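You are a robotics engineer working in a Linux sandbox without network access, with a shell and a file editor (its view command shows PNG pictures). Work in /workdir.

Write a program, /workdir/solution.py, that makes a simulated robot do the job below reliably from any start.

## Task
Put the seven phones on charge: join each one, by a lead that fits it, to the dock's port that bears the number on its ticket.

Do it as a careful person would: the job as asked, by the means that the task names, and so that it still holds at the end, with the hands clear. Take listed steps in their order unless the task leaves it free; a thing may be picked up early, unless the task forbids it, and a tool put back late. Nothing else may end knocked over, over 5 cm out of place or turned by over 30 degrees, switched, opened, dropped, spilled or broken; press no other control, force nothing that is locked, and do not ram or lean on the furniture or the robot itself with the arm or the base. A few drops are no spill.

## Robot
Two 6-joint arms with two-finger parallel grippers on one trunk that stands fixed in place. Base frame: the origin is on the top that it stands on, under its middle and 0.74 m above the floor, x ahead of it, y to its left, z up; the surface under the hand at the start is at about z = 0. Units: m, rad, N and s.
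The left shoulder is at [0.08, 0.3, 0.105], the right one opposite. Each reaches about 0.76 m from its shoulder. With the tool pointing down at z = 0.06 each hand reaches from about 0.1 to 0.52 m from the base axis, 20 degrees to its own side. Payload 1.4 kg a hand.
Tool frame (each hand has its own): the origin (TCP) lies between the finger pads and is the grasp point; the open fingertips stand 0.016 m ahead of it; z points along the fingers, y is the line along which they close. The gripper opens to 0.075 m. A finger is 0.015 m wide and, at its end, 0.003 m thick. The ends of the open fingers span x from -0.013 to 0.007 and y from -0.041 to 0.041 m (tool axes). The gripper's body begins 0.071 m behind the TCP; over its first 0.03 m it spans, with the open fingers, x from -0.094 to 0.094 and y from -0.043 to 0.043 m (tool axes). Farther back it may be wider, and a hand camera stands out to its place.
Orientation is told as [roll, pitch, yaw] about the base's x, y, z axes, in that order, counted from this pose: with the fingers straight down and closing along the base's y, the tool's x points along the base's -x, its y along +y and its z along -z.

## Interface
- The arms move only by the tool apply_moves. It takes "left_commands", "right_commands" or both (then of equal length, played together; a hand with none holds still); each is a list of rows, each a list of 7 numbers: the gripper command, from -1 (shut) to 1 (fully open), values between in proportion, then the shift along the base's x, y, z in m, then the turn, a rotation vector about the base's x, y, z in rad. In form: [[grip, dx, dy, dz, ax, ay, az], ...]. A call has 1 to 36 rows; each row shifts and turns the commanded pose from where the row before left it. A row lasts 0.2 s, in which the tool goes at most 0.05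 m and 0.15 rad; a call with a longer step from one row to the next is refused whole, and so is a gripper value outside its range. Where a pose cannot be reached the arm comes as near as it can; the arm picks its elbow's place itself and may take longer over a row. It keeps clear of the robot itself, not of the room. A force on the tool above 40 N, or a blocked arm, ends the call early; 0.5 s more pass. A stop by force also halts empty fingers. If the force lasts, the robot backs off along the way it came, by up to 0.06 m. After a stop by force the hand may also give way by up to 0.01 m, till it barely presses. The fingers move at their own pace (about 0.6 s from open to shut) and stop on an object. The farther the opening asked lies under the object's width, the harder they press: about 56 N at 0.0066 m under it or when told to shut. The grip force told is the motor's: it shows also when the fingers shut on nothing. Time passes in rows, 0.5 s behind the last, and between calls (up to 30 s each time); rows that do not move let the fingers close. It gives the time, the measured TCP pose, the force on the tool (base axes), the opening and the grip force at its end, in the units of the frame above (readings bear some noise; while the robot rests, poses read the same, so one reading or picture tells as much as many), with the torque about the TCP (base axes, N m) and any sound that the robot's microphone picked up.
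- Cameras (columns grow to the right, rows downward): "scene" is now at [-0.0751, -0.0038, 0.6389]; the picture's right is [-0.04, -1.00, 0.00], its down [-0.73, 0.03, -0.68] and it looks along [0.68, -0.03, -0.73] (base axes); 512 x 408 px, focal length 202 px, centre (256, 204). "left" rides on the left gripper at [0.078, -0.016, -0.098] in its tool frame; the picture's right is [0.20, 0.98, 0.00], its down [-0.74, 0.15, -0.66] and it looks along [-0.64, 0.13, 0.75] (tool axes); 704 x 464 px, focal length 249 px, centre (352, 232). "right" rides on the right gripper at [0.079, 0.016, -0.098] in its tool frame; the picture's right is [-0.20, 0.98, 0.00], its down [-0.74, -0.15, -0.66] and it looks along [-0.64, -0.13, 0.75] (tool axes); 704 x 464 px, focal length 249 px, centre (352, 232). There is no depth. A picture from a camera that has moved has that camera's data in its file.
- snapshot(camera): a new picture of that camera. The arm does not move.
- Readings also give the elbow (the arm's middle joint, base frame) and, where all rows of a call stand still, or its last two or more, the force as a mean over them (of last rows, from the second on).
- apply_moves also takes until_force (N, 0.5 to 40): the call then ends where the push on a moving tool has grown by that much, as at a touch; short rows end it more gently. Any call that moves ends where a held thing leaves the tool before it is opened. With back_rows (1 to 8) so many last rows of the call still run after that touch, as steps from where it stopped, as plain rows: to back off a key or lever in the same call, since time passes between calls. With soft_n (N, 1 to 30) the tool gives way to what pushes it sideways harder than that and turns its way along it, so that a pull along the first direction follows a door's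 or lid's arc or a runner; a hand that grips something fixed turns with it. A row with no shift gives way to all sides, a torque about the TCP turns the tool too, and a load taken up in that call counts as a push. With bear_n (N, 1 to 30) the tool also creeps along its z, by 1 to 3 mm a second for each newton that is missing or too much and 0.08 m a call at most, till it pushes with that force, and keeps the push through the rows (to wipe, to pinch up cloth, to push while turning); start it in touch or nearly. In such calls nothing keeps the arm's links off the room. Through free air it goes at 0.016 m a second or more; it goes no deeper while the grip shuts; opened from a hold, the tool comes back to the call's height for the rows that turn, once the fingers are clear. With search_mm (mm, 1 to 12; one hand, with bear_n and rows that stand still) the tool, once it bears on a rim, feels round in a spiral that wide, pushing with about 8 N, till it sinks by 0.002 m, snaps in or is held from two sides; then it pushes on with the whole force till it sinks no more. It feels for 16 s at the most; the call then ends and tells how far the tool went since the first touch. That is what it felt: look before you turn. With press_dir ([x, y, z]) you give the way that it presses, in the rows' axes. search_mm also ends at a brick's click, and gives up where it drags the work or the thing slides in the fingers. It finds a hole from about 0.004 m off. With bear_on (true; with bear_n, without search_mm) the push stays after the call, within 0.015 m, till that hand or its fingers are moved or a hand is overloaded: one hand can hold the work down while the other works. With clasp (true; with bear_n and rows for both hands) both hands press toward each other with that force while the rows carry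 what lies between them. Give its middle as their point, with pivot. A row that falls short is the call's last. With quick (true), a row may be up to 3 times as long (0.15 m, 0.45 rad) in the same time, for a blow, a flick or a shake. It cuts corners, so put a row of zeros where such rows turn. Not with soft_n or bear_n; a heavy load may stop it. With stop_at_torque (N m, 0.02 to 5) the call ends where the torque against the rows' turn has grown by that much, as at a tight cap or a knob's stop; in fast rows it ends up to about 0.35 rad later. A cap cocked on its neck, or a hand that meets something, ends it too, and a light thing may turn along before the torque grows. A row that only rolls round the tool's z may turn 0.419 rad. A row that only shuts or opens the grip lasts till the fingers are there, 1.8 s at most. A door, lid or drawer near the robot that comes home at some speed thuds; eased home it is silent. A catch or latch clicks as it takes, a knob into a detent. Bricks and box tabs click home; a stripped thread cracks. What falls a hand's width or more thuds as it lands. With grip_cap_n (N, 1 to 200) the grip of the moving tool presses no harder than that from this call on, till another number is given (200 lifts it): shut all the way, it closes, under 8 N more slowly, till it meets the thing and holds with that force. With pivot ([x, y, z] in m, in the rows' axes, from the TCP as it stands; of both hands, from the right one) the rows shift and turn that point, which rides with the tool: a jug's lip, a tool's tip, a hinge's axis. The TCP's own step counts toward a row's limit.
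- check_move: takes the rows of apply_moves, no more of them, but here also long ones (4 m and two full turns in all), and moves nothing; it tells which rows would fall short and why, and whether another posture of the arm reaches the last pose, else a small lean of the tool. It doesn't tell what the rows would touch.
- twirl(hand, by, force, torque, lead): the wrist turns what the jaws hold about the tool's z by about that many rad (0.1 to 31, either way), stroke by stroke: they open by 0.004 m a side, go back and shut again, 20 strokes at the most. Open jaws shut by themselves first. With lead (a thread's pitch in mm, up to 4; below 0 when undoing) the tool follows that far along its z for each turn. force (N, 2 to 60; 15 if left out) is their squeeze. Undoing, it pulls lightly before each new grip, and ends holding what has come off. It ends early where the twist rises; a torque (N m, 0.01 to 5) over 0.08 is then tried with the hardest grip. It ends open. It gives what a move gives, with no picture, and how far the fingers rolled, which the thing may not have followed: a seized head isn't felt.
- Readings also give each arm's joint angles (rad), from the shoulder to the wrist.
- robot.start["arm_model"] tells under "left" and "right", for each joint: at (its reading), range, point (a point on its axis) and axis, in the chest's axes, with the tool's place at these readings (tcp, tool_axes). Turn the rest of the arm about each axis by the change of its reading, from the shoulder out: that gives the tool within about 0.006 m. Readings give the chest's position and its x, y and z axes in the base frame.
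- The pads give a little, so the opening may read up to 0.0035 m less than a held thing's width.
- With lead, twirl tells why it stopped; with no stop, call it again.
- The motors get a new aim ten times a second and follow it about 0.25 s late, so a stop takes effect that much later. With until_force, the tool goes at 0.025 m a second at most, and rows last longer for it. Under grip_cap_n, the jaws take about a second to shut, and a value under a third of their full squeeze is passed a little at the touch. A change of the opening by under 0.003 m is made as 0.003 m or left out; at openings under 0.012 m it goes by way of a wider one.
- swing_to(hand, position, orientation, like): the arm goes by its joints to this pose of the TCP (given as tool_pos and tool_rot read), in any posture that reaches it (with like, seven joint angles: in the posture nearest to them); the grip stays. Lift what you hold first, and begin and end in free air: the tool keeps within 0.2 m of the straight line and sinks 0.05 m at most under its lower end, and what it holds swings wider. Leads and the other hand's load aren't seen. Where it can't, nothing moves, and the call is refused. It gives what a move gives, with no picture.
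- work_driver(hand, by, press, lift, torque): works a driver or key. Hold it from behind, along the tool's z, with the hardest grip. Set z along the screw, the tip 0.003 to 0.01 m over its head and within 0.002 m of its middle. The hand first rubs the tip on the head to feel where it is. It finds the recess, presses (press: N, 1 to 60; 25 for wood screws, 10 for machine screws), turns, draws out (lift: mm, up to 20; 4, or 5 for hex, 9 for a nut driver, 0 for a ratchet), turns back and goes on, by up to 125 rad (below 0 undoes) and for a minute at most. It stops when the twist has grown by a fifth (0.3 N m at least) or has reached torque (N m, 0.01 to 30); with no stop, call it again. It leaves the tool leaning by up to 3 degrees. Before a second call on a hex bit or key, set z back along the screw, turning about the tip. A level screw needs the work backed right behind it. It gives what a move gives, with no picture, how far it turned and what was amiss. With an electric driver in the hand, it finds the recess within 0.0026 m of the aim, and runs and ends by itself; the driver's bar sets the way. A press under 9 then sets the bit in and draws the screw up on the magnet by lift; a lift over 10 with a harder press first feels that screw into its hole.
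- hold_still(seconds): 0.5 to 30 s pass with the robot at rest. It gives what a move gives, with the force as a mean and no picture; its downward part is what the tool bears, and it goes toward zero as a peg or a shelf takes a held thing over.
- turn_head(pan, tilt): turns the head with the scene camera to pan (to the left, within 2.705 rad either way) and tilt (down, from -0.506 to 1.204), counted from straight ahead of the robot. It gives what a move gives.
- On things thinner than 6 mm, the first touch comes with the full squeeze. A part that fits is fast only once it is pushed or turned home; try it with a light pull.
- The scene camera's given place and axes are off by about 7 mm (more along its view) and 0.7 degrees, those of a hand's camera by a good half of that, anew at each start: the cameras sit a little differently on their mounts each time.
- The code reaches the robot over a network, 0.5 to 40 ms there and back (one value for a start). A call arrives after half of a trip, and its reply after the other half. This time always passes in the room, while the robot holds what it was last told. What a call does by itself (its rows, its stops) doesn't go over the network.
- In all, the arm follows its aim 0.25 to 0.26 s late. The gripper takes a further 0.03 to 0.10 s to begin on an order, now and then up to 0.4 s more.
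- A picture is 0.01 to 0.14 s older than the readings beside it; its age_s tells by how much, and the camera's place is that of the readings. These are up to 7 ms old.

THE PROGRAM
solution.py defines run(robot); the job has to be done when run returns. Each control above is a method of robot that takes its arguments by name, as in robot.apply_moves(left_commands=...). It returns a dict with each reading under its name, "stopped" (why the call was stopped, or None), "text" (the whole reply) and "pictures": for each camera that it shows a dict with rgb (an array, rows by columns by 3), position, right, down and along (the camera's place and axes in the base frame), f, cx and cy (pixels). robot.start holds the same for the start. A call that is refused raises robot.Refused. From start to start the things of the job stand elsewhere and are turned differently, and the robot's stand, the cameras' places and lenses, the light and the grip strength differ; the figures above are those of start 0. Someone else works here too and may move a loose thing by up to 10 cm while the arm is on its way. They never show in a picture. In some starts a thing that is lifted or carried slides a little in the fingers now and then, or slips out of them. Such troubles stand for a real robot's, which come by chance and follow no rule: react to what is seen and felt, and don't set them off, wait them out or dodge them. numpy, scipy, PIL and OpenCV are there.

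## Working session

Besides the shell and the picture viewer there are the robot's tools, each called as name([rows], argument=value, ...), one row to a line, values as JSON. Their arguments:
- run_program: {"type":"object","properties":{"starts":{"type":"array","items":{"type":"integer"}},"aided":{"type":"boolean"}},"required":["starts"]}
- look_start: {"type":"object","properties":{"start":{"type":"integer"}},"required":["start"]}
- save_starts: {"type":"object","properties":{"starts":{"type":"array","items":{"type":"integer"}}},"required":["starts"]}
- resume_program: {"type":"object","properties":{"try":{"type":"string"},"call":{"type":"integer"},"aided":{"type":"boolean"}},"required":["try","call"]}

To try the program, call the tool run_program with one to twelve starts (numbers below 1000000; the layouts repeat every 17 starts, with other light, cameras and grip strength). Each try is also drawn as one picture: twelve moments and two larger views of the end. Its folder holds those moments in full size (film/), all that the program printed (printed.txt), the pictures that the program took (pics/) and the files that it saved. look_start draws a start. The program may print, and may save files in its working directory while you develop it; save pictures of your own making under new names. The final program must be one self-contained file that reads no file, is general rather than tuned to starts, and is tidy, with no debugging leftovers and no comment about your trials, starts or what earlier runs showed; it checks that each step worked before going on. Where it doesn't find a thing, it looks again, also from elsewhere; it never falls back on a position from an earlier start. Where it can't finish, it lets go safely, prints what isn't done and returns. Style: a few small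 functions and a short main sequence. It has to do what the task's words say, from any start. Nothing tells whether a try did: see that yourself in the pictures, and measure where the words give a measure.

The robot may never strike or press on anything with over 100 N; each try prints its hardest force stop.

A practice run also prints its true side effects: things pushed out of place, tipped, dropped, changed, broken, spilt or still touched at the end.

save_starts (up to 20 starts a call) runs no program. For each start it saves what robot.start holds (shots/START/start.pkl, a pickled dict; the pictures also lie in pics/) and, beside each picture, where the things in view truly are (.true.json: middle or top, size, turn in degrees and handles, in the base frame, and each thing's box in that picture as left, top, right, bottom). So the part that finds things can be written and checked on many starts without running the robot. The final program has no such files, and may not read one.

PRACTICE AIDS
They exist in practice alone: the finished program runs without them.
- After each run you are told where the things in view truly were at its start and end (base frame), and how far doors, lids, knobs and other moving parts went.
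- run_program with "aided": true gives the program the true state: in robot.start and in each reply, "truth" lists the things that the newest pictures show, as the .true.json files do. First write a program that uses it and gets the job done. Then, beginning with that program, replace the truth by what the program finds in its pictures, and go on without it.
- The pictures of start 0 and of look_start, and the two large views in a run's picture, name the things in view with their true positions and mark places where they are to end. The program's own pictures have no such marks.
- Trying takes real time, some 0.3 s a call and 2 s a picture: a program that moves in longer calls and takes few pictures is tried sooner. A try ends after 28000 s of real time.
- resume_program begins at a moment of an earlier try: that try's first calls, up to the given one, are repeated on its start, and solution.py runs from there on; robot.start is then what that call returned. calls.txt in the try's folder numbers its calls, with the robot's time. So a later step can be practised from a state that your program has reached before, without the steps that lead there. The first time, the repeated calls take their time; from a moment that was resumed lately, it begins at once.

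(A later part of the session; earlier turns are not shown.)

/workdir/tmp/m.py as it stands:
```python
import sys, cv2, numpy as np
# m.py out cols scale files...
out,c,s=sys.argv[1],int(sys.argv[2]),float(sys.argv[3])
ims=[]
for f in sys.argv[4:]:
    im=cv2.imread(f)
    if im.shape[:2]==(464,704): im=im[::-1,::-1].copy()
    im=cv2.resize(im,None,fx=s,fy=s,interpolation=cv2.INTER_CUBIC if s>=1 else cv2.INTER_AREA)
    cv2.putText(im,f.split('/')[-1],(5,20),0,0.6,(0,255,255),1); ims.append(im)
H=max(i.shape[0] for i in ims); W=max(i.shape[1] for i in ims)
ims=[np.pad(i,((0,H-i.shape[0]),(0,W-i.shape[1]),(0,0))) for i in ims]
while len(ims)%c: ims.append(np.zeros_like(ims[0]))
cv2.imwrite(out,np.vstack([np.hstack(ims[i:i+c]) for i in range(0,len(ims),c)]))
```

View /workdir/tmp/a.png

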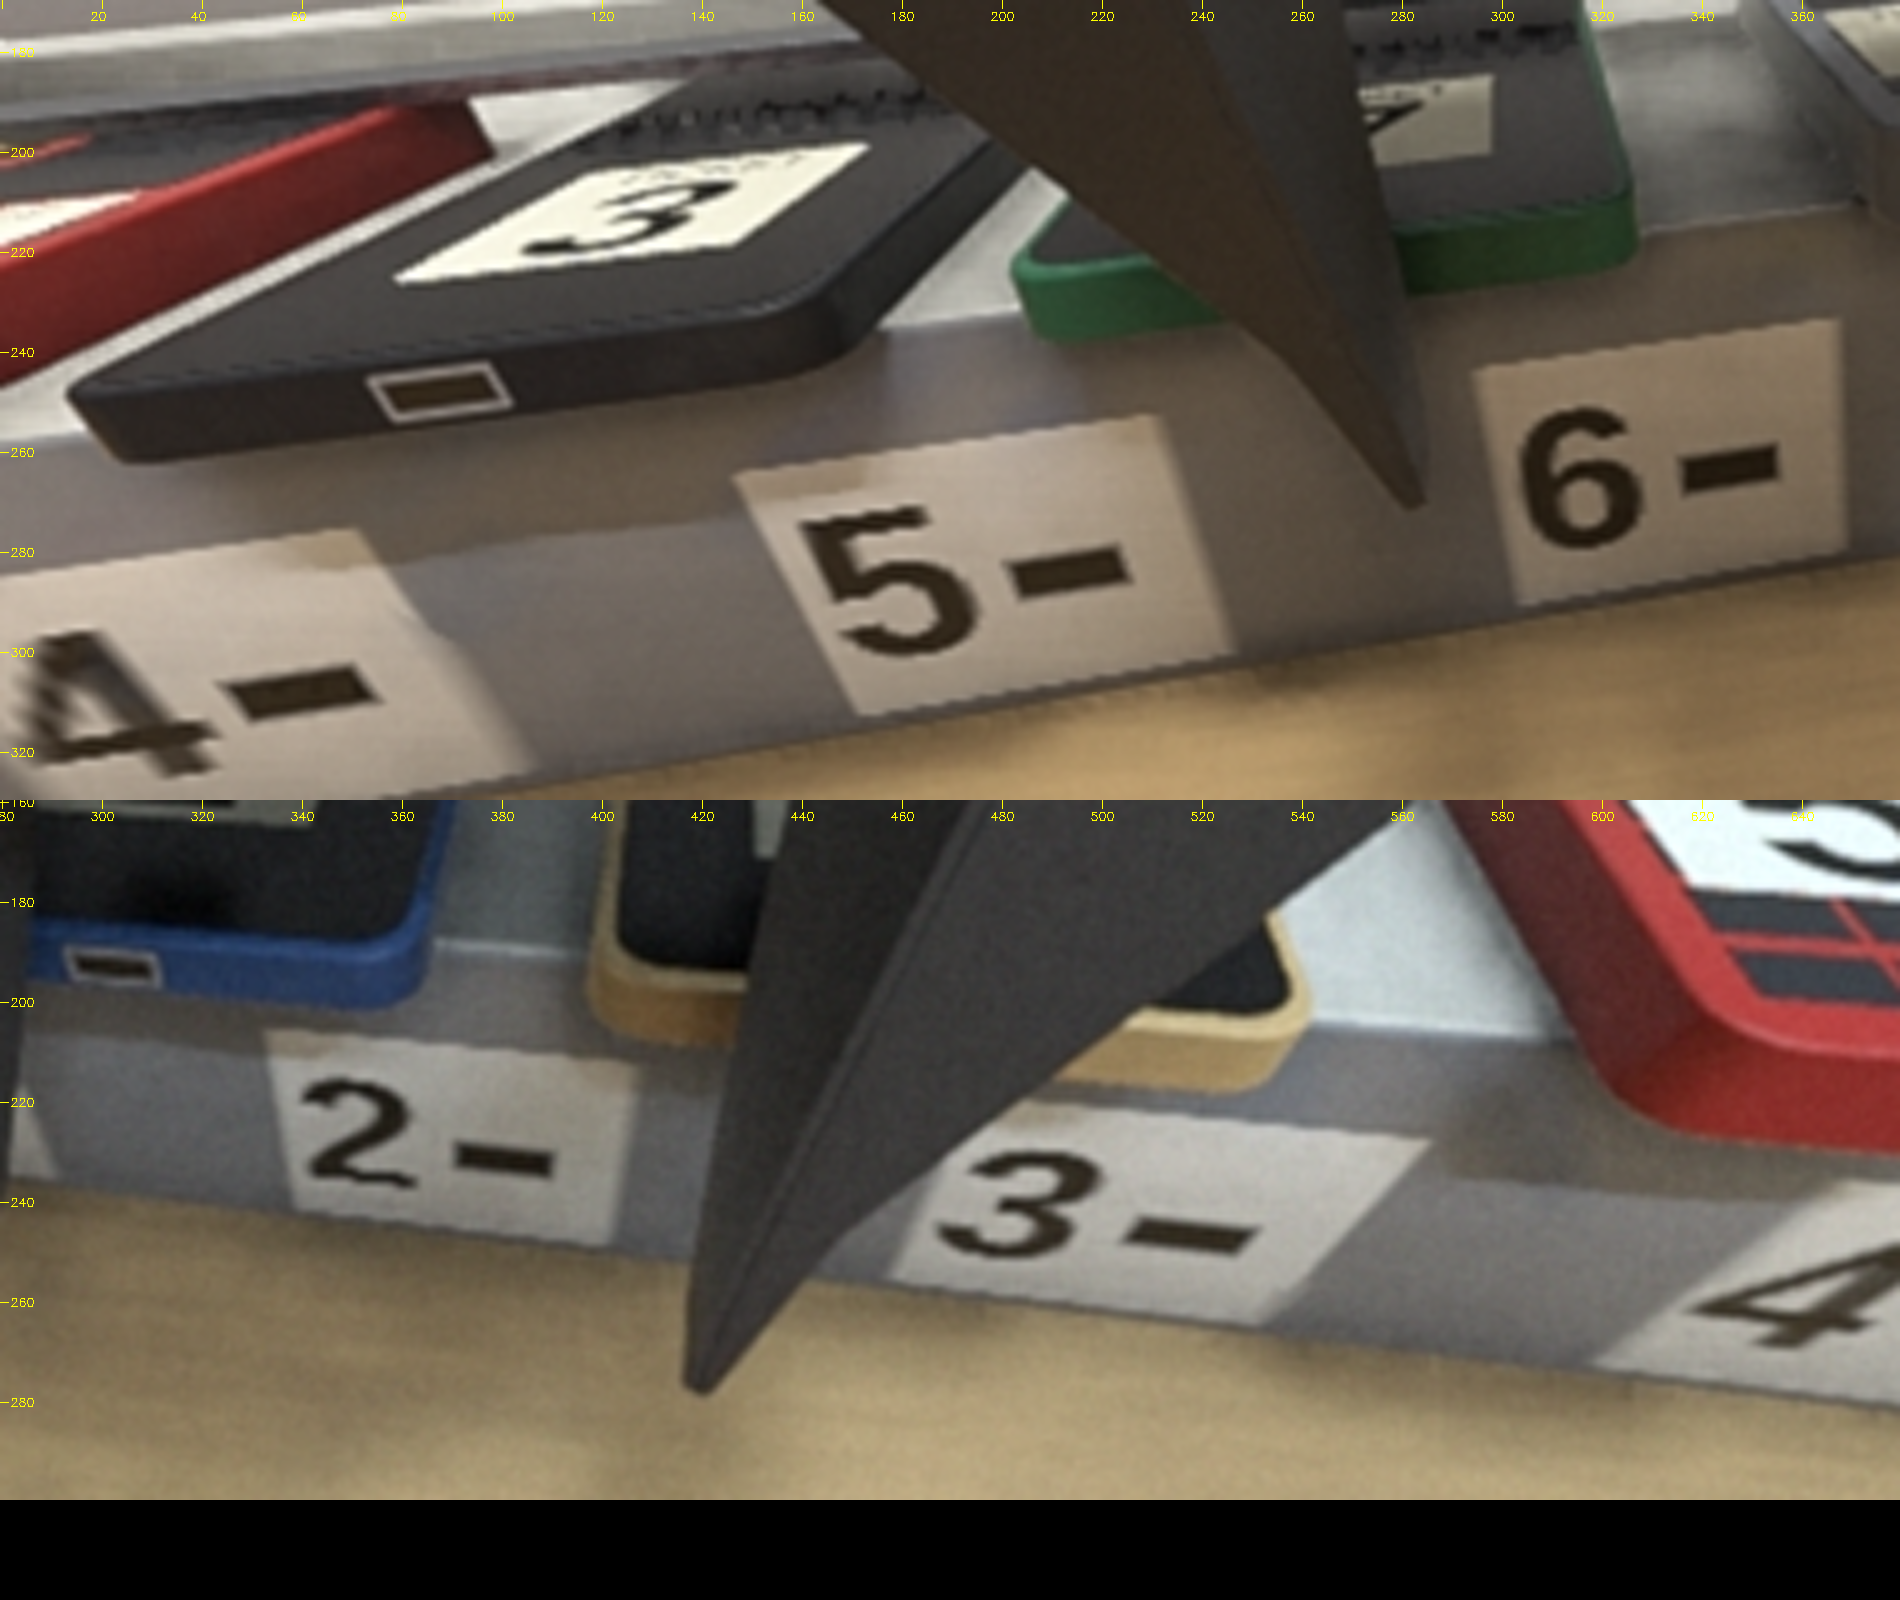

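```bash
mkdir -p /workdir/dev && cd /workdir && cat > dev/kin.py <<'E'
import numpy as np
from scipy.spatial.transform import Rotation as Rot
DOWN=np.diag([-1.,1,-1])
J=[0,1,3,4,5,6]
def pose(p,R):
    T=np.eye(4); T[:3,:3]=R; T[:3,3]=p; return T
def rpy(p,e): return pose(p,Rot.from_euler('xyz',e).as_matrix()@DOWN)
def rv(R): return Rot.from_matrix(R[:3,:3]).as_rotvec()
def ex(v): return Rot.from_rotvec(v).as_matrix()
class Kin:
    def __init__(s,start,h):
        m=start['arm_model'][h]; c=np.array(start['chest position'])
        s.at=np.array(m['at'])[J]; s.rng=np.array(m['range'])[J]; s.pt=np.array(m['point'])[J]+c; s.ax=np.array(m['axis'])[J]
        s.ax/=np.linalg.norm(s.ax,axis=1)[:,None]
        s.T0=pose(np.array(m['tcp'])+c,Rot.from_matrix(np.array(m['tool_axes']).T).as_matrix())
    def fk(s,q):
        T=np.eye(4); P=[];A=[]
        for i in range(6):
            P.append(T[:3,:3]@s.pt[i]+T[:3,3]); A.append(T[:3,:3]@s.ax[i])
            R=ex(s.ax[i]*(q[i]-s.at[i])); T=T@pose(s.pt[i]-R@s.pt[i],R)
        T=T@s.T0; A=np.array(A)
        return T,np.vstack([np.cross(A,T[:3,3]-np.array(P)).T,A.T])
    def ik(s,T,q=None):
        q=s.at.copy() if q is None else np.array(q,float)
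        for i in range(60):
            U,Jm=s.fk(q); e=np.r_[T[:3,3]-U[:3,3],rv(T[:3,:3]@U[:3,:3].T)]
            if np.abs(e).max()<1e-6: break
            d=np.linalg.solve(Jm.T@Jm+1e-5*np.eye(6),Jm.T@e); q+=d*min(1,0.3/np.abs(d).max())
        return q,(min((q-s.rng[:,0]).min(),(s.rng[:,1]-q).min()) if np.abs(e).max()<1e-4 else -9)
E
cat > dev/rec.py <<'E'
import pickle, time, numpy as np
class Rec:
    """Wraps the robot and logs every call, without pixels."""
    def __init__(s,robot):
        s._r=robot; s.start=robot.start; s.Refused=robot.Refused; s._f=open('log.pkl','wb'); s.n=0
        s._dump('start',{},robot.start)
    def _dump(s,name,k,r):
        rr={a:b for a,b in r.items() if a!='pictures'}
        rr['pictures']={c:{a:b for a,b in p.items() if a!='rgb'} for c,p in r.get('pictures',{}).items()}
        import cv2
        for c,p in r.get('pictures',{}).items():
            rr['pictures'][c]['png']=cv2.imencode('.png',p['rgb'][...,::-1],[cv2.IMWRITE_PNG_COMPRESSION,1])[1]
        rr['wall']=time.time()
        pickle.dump((name,k,rr),s._f); s._f.flush()
    def __getattr__(s,name):
        def f(*a,**k):
            r=getattr(s._r,name)(*a,**k); s.n+=1; s._dump(name,k,r); s.last=r; return r
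        return f
def load(path,decode=True):
    import cv2
    L=[]
    with open(path,'rb') as f:
        while True:
            try: L.append(pickle.load(f))
            except Exception: break
    if decode:
        for n,k,r in L:
            for c,p in r.get('pictures',{}).items():
                if 'png' in p: p['rgb']=np.ascontiguousarray(cv2.imdecode(p.pop('png'),1)[...,::-1])
    return L
E
cat > tmp/reach.py <<'E'
import sys; sys.path.insert(0,'dev')
from kin import *; import pickle
st=pickle.load(open('shots/0/start.pkl','rb')); K=Kin(st,'left')
L=pickle.load(open('runs/003_start0/log.pkl','rb'))
for i in (0,3,6,9,12):
    r=L[i][2]; T,_=K.fk(np.array(r['left_joint angles'])[J]); U=rpy(r['left_tool_pos'],r['left_tool_rot'])
    print((T[:3,3]-U[:3,3]).round(4),rv(T[:3,:3]@U[:3,:3].T).round(4))
for pit,z in ((0,0.015),(0,0.07),(-0.2,0.07),(-0.2,0.14),(-0.45,0.015),(-0.45,0.07),(-0.45,0.15)):
    print('pitch',pit,'z',z)
    for x in (0.2,0.25,0.3,0.36,0.43):
        print(x,[round(float(K.ik(rpy((x,y,z),(0,pit,0)))[1]),2) for y in (0.45,0.3,0.15,0,-0.1,-0.2)])
E
python3 tmp/reach.py
```

```text
[0.0006 0.0003 0.0003] [ 0.0003 -0.0024  0.    ]
[-0.0003  0.0002 -0.0001] [0.0002 0.0015 0.002 ]
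[-0.     -0.0001  0.0001] [-0.001  -0.0003  0.0013]
[-0.0002 -0.0008  0.0001] [-0.0004 -0.0005 -0.0008]
[-0.0005 -0.0001  0.0001] [ 0.0015  0.001  -0.0013]
pitch 0 z 0.015
0.2 [0.67, 0.56, 0.67, 0.59, 0.4, -9.0]
0.25 [0.66, 0.67, 0.66, 0.54, 0.33, -9.0]
0.3 [0.63, 0.66, 0.63, 0.47, 0.2, -9.0]
0.36 [0.55, 0.6, 0.55, 0.35, -9.0, -9.0]
0.43 [0.4, 0.47, 0.4, 0.01, -9.0, -9.0]
pitch 0 z 0.07
0.2 [0.43, 0.38, 0.43, 0.39, 0.2, -9.0]
0.25 [0.44, 0.43, 0.44, 0.34, 0.11, -9.0]
0.3 [0.42, 0.44, 0.42, 0.28, -0.1, -9.0]
0.36 [0.35, 0.39, 0.35, 0.14, -9.0, -9.0]
0.43 [0.2, 0.27, 0.2, -9.0, -9.0, -9.0]
pitch -0.2 z 0.07
0.2 [0.53, 0.47, 0.53, 0.48, 0.3, -9.0]
0.25 [0.58, 0.57, 0.58, 0.48, 0.27, -9.0]
0.3 [0.59, 0.62, 0.59, 0.45, 0.19, -9.0]
0.36 [0.57, 0.62, 0.57, 0.38, -9.0, -9.0]
0.43 [0.49, 0.55, 0.49, 0.2, -9.0, -9.0]
pitch -0.2 z 0.14
0.2 [0.25, 0.2, 0.25, 0.21, -0.0, -9.0]
0.25 [0.3, 0.29, 0.3, 0.2, -0.08, -9.0]
0.3 [0.32, 0.34, 0.32, 0.17, -9.0, -9.0]
0.36 [0.3, 0.34, 0.3, 0.08, -9.0, -9.0]
0.43 [0.2, 0.27, 0.2, -9.0, -9.0, -9.0]
pitch -0.45 z 0.015
0.2 [0.5, 0.28, 0.5, 0.8, 0.61, 0.19]
0.25 [0.59, 0.38, 0.59, 0.85, 0.64, 0.07]
0.3 [0.71, 0.52, 0.71, 0.87, 0.64, -9.0]
0.36 [0.9, 0.73, 0.9, 0.86, 0.59, -9.0]
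0.43 [1.04, 1.01, 1.04, 0.79, 0.43, -9.0]
pitch -0.45 z 0.07
0.2 [0.63, 0.5, 0.63, 0.58, 0.41, -9.0]
0.25 [0.74, 0.58, 0.74, 0.63, 0.44, -9.0]
0.3 [0.81, 0.7, 0.81, 0.66, 0.43, -9.0]
0.36 [0.85, 0.88, 0.85, 0.66, 0.38, -9.0]
0.43 [0.83, 0.9, 0.83, 0.6, -9.0, -9.0]
pitch -0.45 z 0.15
0.2 [0.31, 0.3, 0.31, 0.27, 0.07, -9.0]
0.25 [0.42, 0.43, 0.42, 0.32, 0.09, -9.0]
0.3 [0.49, 0.52, 0.49, 0.35, 0.05, -9.0]
0.36 [0.53, 0.58, 0.53, 0.34, -9.0, -9.0]
0.43 [0.52, 0.58, 0.52, 0.24, -9.0, -9.0]
```

```bash
cd /workdir && cat > solution.py <<'E'
import sys; sys.path.insert(0,'/workdir/dev')
from kin import *; from rec import Rec
def run(robot):
    robot=Rec(robot)
    cmd={h:rpy(robot.start[h+'_tool_pos'],robot.start[h+'_tool_rot']) for h in ('left','right')}
    def go(g=1,**tg):
        n=1; d={}
        for h,(p,e) in tg.items():
            T=rpy(p,e); d[h]=(T[:3,3]-cmd[h][:3,3],rv(T[:3,:3]@cmd[h][:3,:3].T)); cmd[h]=T
            n=max(n,int(np.ceil(max(np.linalg.norm(d[h][0])/0.035,np.linalg.norm(d[h][1])/0.12))))
        r=robot.apply_moves(**{h+'_commands':[[g,*(d[h][0]/n),*(d[h][1]/n)]]*n+[[g,0,0,0,0,0,0]] for h in d})
        if 'reach' in r['text'] or r['stopped']: print(tg,r['stopped'],r['text'][-300:])
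    def both():
        robot.snapshot(camera='left'); robot.snapshot(camera='right')
    go(left=((0.30,0.40,0.15),(0,-0.3,0)),right=((0.30,-0.40,0.15),(0,-0.3,0)))
    robot.turn_head(pan=0,tilt=0.9); robot.snapshot(camera='scene')
    go(left=((0.30,0.25,0.15),(0,-0.3,0)),right=((0.30,-0.25,0.15),(0,-0.3,0))); both()
    go(left=((0.30,0.05,0.15),(0,-0.3,0)),right=((0.30,-0.30,0.10),(0,0,0))); both()
    go(left=((0.30,0.30,0.10),(0,0,0)),right=((0.30,-0.05,0.15),(0,-0.3,0))); both()
    go(left=((0.38,0.34,0.06),(0,-0.45,0)),right=((0.38,0.02,0.06),(0,-0.45,0))); both()
    go(-0.2,left=((0.38,0.23,0.06),(0,-0.45,0)),right=((0.38,-0.09,0.06),(0,-0.45,0))); both()
    go(-0.6,left=((0.38,0.10,0.06),(0,-0.45,0)),right=((0.38,-0.22,0.06),(0,-0.45,0))); both()
    go(-1,left=((0.38,-0.02,0.06),(0,-0.45,0)),right=((0.38,-0.34,0.06),(0,-0.45,0))); both()
    go(-0.2,left=((0.36,0.18,0.05),(0,-0.45,0.5)),right=((0.36,-0.18,0.05),(0,-0.45,0.5))); both()
    go(-0.2,left=((0.36,0.18,0.05),(0,-0.45,-0.5)),right=((0.36,-0.18,0.05),(0,-0.45,-0.5))); both()
    go(-0.2,left=((0.36,0.18,0.05),(0,0,0)),right=((0.36,-0.18,0.05),(0,0,0))); both()
    go(-1,left=((0.38,0.16,0.16),(0,-0.3,0)),right=((0.38,-0.16,0.16),(0,-0.3,0)))
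    go(-1,left=((0.48,0.16,0.16),(0,-0.4,0)),right=((0.48,-0.16,0.16),(0,-0.4,0))); both()
E
```

```text
(no output)
```

run_program(starts=[0,9,12,13], aided=true)

```text
start 0: the program ran to its end; ended at 25 s after 37 calls; force stops 0; side effects: none; picture: runs/004_start0/film.png
truly, at the start (base frame, m): white dock lead middle [0.201, 0.233, 0.002]; white wide plug middle [0.306, 0.244, 0.004], turned -95.0 degrees; white slim plug middle [0.303, 0.205, 0.004], turned -95.0 degrees; red dock lead middle [0.295, 0.15, 0.002]; red wide plug middle [0.392, 0.191, 0.004], turned -75.0 degrees; red slim plug middle [0.402, 0.152, 0.004], turned -78.0 degrees; grey dock lead middle [0.301, 0.078, 0.002]; grey wide plug middle [0.402, 0.095, 0.004], turned -88.0 degrees; grey round plug middle [0.409, 0.058, 0.005], turned -96.0 degrees; blue dock lead middle [0.285, -0.004, 0.003]; blue wide plug middle [0.389, 0.017, 0.004], turned -90.0 degrees; blue slim plug middle [0.39, -0.023, 0.004], turned -90.0 degrees; black dock lead middle [0.235, -0.04, 0.002]; black wide plug middle [0.336, -0.009, 0.004], turned -84.0 degrees; yellow dock lead middle [0.279, -0.236, 0.003]; yellow wide plug middle [0.359, -0.172, 0.004], turned -71.0 degrees
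truly, at the end (base frame, m): white dock lead middle [0.201, 0.233, 0.002]; white wide plug middle [0.306, 0.244, 0.004], turned -95.0 degrees; red dock lead middle [0.295, 0.15, 0.002]; red wide plug middle [0.392, 0.191, 0.004], turned -75.0 degrees; grey dock lead middle [0.301, 0.078, 0.002]; grey wide plug middle [0.402, 0.095, 0.004], turned -88.0 degrees; blue dock lead middle [0.285, -0.004, 0.003]; blue wide plug middle [0.389, 0.017, 0.004], turned -90.0 degrees; black dock lead middle [0.235, -0.04, 0.002]; black wide plug middle [0.336, -0.009, 0.004], turned -84.0 degrees; yellow dock lead middle [0.279, -0.236, 0.003]; yellow wide plug middle [0.359, -0.172, 0.004], turned -71.0 degrees; green dock lead middle [0.27, -0.257, 0.004]; green wide plug middle [0.373, -0.271, 0.005], turned -109.0 degrees; date stamp middle [0.428, 0.44, 0.028], turned -105.0 degrees; small parts rest middle [0.328, -0.515, 0.006], turned -90.0 degrees

start 9: the program ran to its end; ended at 25 s after 37 calls; force stops 0; side effects: none; picture: runs/004_start9/film.png
truly, at the start (base frame, m): white dock lead middle [0.246, 0.172, 0.002]; white wide plug middle [0.349, 0.201, 0.004], turned -86.0 degrees; white slim plug middle [0.352, 0.161, 0.004], turned -86.0 degrees; red dock lead middle [0.254, 0.093, 0.002]; red wide plug middle [0.359, 0.078, 0.004], turned -109.0 degrees; red slim plug middle [0.346, 0.039, 0.004], turned -110.0 degrees; grey dock lead middle [0.32, 0.095, 0.003]; grey wide plug middle [0.426, 0.092, 0.004], turned -104.0 degrees; grey round plug middle [0.419, 0.052, 0.005], turned -101.0 degrees; blue dock lead middle [0.255, -0.084, 0.002]; blue wide plug middle [0.36, -0.096, 0.004], turned -108.0 degrees; blue slim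 plug middle [0.349, -0.134, 0.004], turned -108.0 degrees; black dock lead middle [0.324, -0.244, 0.003]; black wide plug middle [0.411, -0.189, 0.004], turned -72.0 degrees; black slim plug middle [0.431, -0.225, 0.004], turned -73.0 degrees; yellow dock lead middle [0.233, -0.206, 0.002]
truly, at the end (base frame, m): white dock lead middle [0.246, 0.172, 0.002]; white wide plug middle [0.349, 0.201, 0.004], turned -86.0 degrees; white slim plug middle [0.352, 0.161, 0.004], turned -86.0 degrees; red dock lead middle [0.254, 0.093, 0.002]; red wide plug middle [0.359, 0.078, 0.004], turned -109.0 degrees; red slim plug middle [0.346, 0.039, 0.004], turned -110.0 degrees; grey dock lead middle [0.32, 0.095, 0.003]; grey wide plug middle [0.426, 0.092, 0.004], turned -104.0 degrees; blue dock lead middle [0.255, -0.084, 0.002]; blue wide plug middle [0.36, -0.096, 0.004], turned -108.0 degrees; blue slim plug middle [0.349, -0.134, 0.004], turned -108.0 degrees; black dock lead middle [0.324, -0.244, 0.003]; black wide plug middle [0.411, -0.189, 0.004], turned -72.0 degrees; black slim plug middle [0.431, -0.225, 0.004], turned -73.0 degrees; yellow dock lead middle [0.233, -0.206, 0.002]; yellow wide plug middle [0.34, -0.192, 0.004], turned -93.0 degrees

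start 12: the program ran to its end; ended at 25 s after 37 calls; force stops 0; side effects: none; picture: runs/004_start12/film.png
truly, at the start (base frame, m): white dock lead middle [0.178, 0.137, 0.002]; white wide plug middle [0.282, 0.159, 0.004], turned -89.0 degrees; white slim plug middle [0.283, 0.119, 0.004], turned -89.0 degrees; red dock lead middle [0.322, 0.258, 0.002]; red wide plug middle [0.42, 0.22, 0.004], turned -123.0 degrees; red slim plug middle [0.399, 0.185, 0.004], turned -123.0 degrees; grey dock lead middle [0.251, 0.019, 0.002]; grey wide plug middle [0.356, 0.032, 0.004], turned -94.0 degrees; blue dock lead middle [0.32, 0.012, 0.006]; blue wide plug middle [0.424, 0.019, 0.004], turned -97.0 degrees; blue slim plug middle [0.42, -0.021, 0.004], turned -97.0 degrees; black dock lead middle [0.257, -0.057, 0.002]; black wide plug middle [0.363, -0.058, 0.004], turned -102.0 degrees; black slim plug middle [0.356, -0.098, 0.004], turned -102.0 degrees; yellow dock lead middle [0.283, -0.228, 0.002]; yellow wide plug middle [0.382, -0.189, 0.004], turned -80.0 degrees
truly, at the end (base frame, m): white dock lead middle [0.178, 0.137, 0.002]; white wide plug middle [0.282, 0.159, 0.004], turned -89.0 degrees; white slim plug middle [0.283, 0.119, 0.004], turned -89.0 degrees; red dock lead middle [0.322, 0.258, 0.002]; red wide plug middle [0.42, 0.22, 0.004], turned -123.0 degrees; red slim plug middle [0.399, 0.185, 0.004], turned -123.0 degrees; grey dock lead middle [0.251, 0.019, 0.002]; grey wide plug middle [0.356, 0.032, 0.004], turned -94.0 degrees; blue dock lead middle [0.32, 0.012, 0.006]; blue wide plug middle [0.424, 0.019, 0.004], turned -97.0 degrees; black dock lead middle [0.257, -0.057, 0.002]; black wide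 plug middle [0.363, -0.058, 0.004], turned -102.0 degrees; black slim plug middle [0.356, -0.098, 0.004], turned -102.0 degrees; yellow dock lead middle [0.283, -0.228, 0.002]; yellow wide plug middle [0.382, -0.189, 0.004], turned -80.0 degrees; green dock lead middle [0.253, -0.291, 0.002]

start 13: the program ran to its end; ended at 25 s after 37 calls; force stops 0; side effects: none; picture: runs/004_start13/film.png
truly, at the start (base frame, m): white dock lead middle [0.257, 0.336, 0.003]; white wide plug middle [0.354, 0.379, 0.004], turned -81.0 degrees; white slim plug middle [0.363, 0.339, 0.004], turned -78.0 degrees; red dock lead middle [0.241, 0.313, 0.004]; red wide plug middle [0.346, 0.294, 0.004], turned -112.0 degrees; red slim plug middle [0.33, 0.256, 0.004], turned -108.0 degrees; grey dock lead middle [0.325, 0.189, 0.002]; grey wide plug middle [0.415, 0.244, 0.004], turned -69.0 degrees; grey round plug middle [0.431, 0.208, 0.005], turned -69.0 degrees; blue dock lead middle [0.263, 0.044, 0.003]; blue wide plug middle [0.358, 0.095, 0.004], turned -73.0 degrees; blue slim plug middle [0.365, 0.059, 0.004], turned -72.0 degrees; black dock lead middle [0.267, 0.016, 0.005]; black wide plug middle [0.372, 0.008, 0.004], turned -105.0 degrees; black slim plug middle [0.363, -0.03, 0.004], turned -101.0 degrees; yellow dock lead middle [0.295, -0.123, 0.002]
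truly, at the end (base frame, m): white dock lead middle [0.257, 0.336, 0.003]; white wide plug middle [0.354, 0.379, 0.004], turned -81.0 degrees; white slim plug middle [0.363, 0.339, 0.004], turned -78.0 degrees; red dock lead middle [0.241, 0.313, 0.004]; red wide plug middle [0.346, 0.294, 0.004], turned -112.0 degrees; red slim plug middle [0.33, 0.256, 0.004], turned -108.0 degrees; grey dock lead middle [0.325, 0.189, 0.002]; grey wide plug middle [0.415, 0.244, 0.004], turned -69.0 degrees; grey round plug middle [0.431, 0.208, 0.005], turned -69.0 degrees; blue dock lead middle [0.263, 0.044, 0.003]; blue wide plug middle [0.358, 0.095, 0.004], turned -73.0 degrees; blue slim plug middle [0.365, 0.059, 0.004], turned -72.0 degrees; black dock lead middle [0.267, 0.016, 0.005]; black wide plug middle [0.372, 0.008, 0.004], turned -105.0 degrees; black slim plug middle [0.363, -0.03, 0.004], turned -101.0 degrees; yellow dock lead middle [0.295, -0.123, 0.002]
```

```bash
cd /workdir; python3 -c "
import sys; sys.path.insert(0,'dev')
from rec import load; import time
for s in (0,9,12,13):
    L=load(f'runs/004_start{s}/log.pkl',False); print(s,time.ctime(L[0][2]['wall']),time.ctime(L[-1][2]['wall']))
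"; ls runs/004_start12/pics/*.png | xargs -n1 basename | tr '\n' ' '; cd runs/004_start12/pics;  python3 /workdir/tmp/m.py /workdir/tmp/a.png 3 0.9 $(ls *_left.png | sed -n '2p;3p;4p;6p;7p;8p;9p;10p;12p')
```

```text
0 Thu Dec 24 08:55:11 2026 Thu Dec 24 08:55:55 2026
9 Thu Dec 24 08:55:08 2026 Thu Dec 24 08:55:52 2026
12 Thu Dec 24 08:55:10 2026 Thu Dec 24 08:55:54 2026
13 Thu Dec 24 08:55:12 2026 Thu Dec 24 08:55:55 2026
000_left.png 000_right.png 000_scene.png 003_scene.png 005_left.png 006_right.png 008_left.png 009_right.png 012_left.png 013_right.png 015_left.png 016_right.png 018_left.png 019_right.png 021_left.png 022_right.png 025_left.png 026_right.png 028_left.png 029_right.png 031_left.png 032_right.png 035_left.png 036_right.png 039_left.png 040_right.png 
```

View /workdir/tmp/a.png

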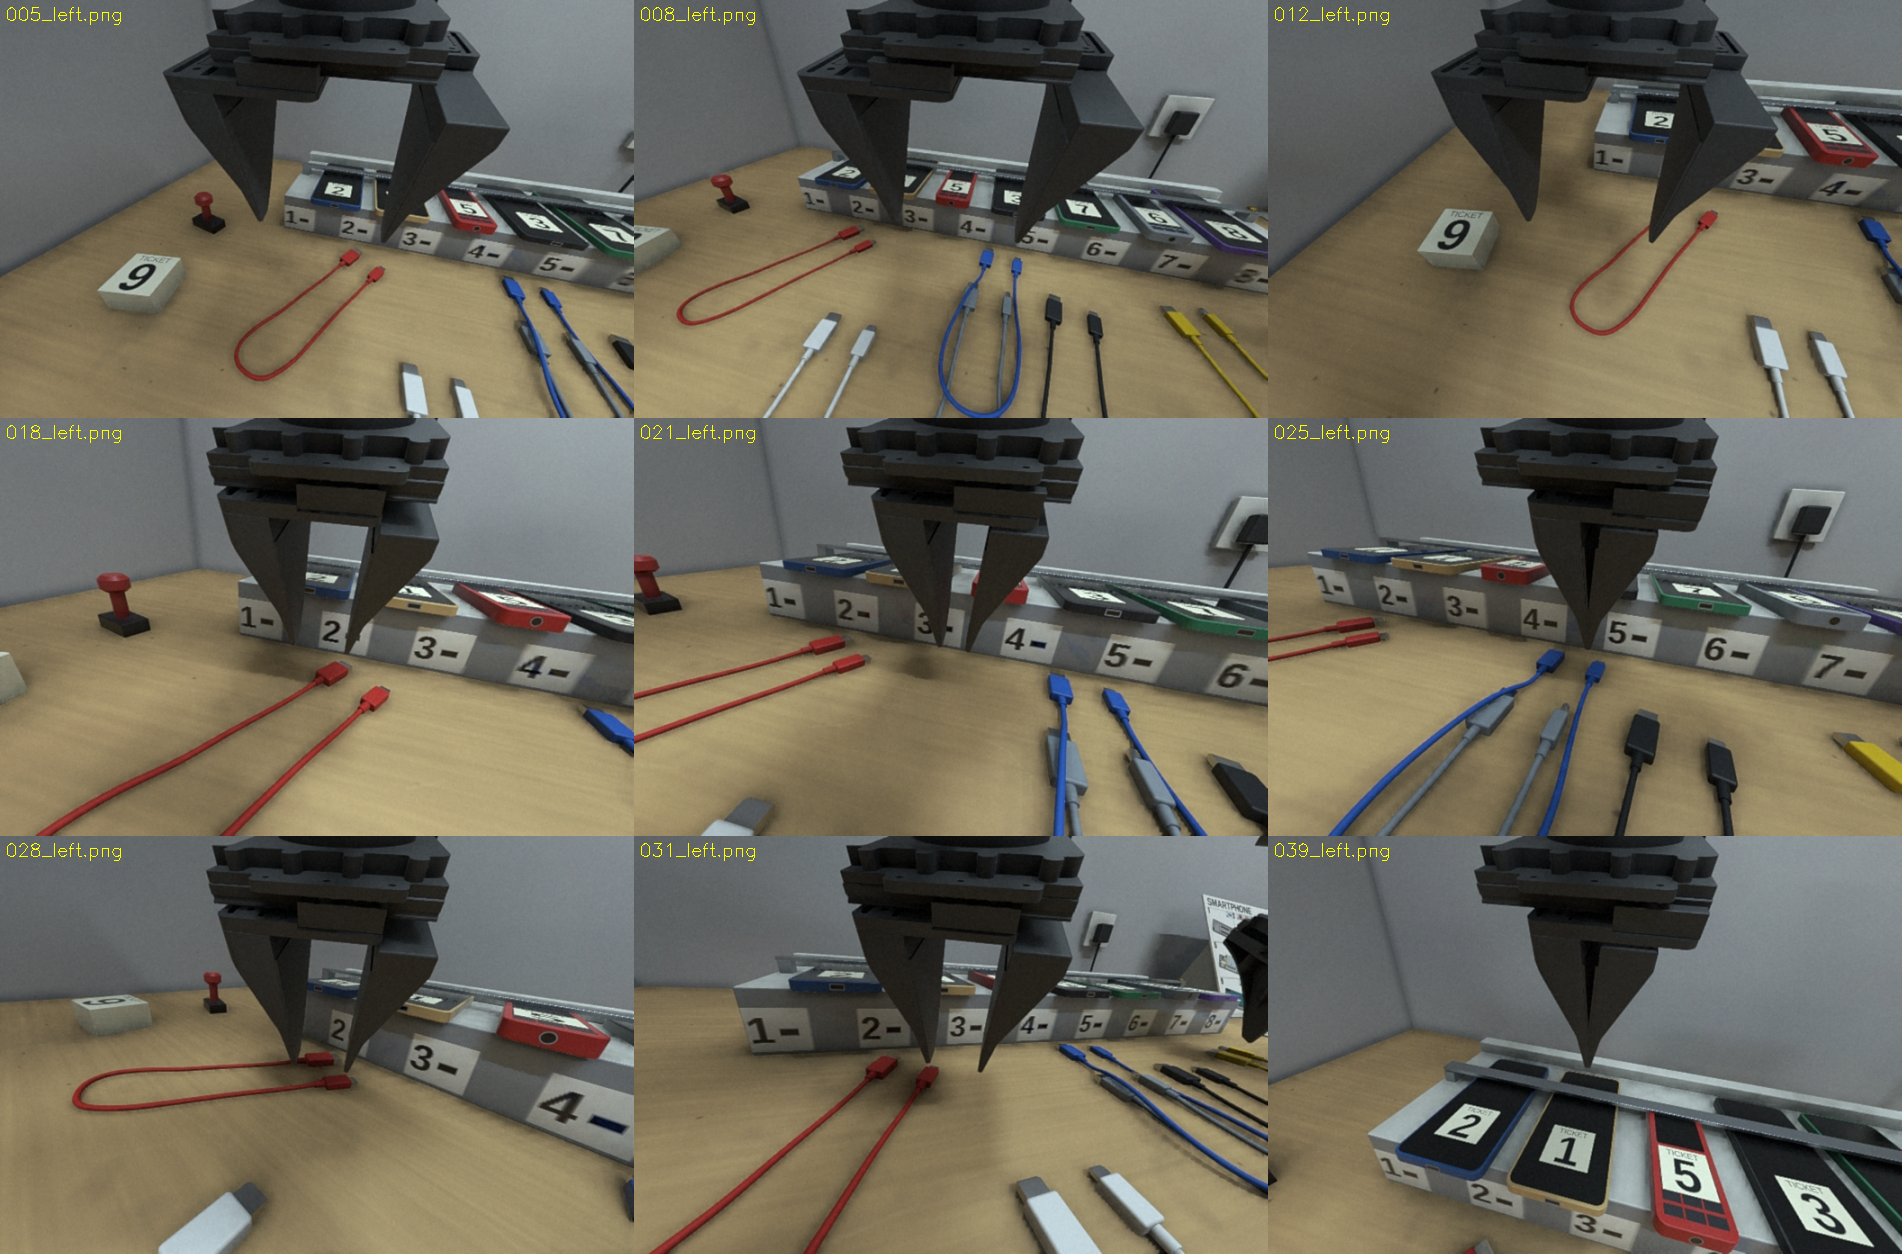

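```bash
cd /workdir && cat > tmp/pnp.py <<'E'
import sys; sys.path.insert(0,'dev')
from kin import *; import pickle
from scipy.optimize import least_squares
L=pickle.load(open('runs/003_start0/log.pkl','rb')); p=L[8][2]['pictures']['right']
C=pose(p['position'],np.array([-p['right'],-p['down'],p['along']]).T)
obs={('plate',5):[(735,474),(1158,415),(1236,652),(858,717)],('port',5):[(1000,562),(1118,545),(1133,582),(1018,600)],
('plate',6):[(1473,370),(1840,318),(1847,549),(1518,605)],('port',6):[(1678,456),(1777,441),(1779,479),(1682,494)],('port',4):[(217,683),(357,663),(384,702),(249,723)]}
def res(x):
    R=ex(x[:3])@C[:3,:3]; t=x[3:6]; w,h,a,b,z0,z1=x[6:]; r=[]
    for (kind,k),uv in obs.items():
        y=(4.5-k)*0.085
        Y0,Y1,Z0,Z1=(y+w,y-w,-h,h) if kind=='port' else (y+a,y-b,-z0,z1)
        P=(np.array([[0,Y0,Z1],[0,Y1,Z1],[0,Y1,Z0],[0,Y0,Z0]])-t)@R
        r.append(P[:,:2]/P[:,2:]*249+[352,232]-(np.array(uv)/5+[0,170]))
    return np.ravel(r)
s=least_squares(res,[0,0,0,-.14,-.12,.1,.006,.003,.03,.02,.02,.02]); print(s.x.round(4),np.abs(s.fun).max(),p['position'])
E
python3 tmp/pnp.py
```

```text
[ 0.0092 -0.0193  0.0035 -0.1419 -0.1112  0.094   0.007   0.003   0.0308
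  0.0163  0.017   0.0204] 0.45155294825224246 [ 0.3186 -0.1246  0.1221]
```

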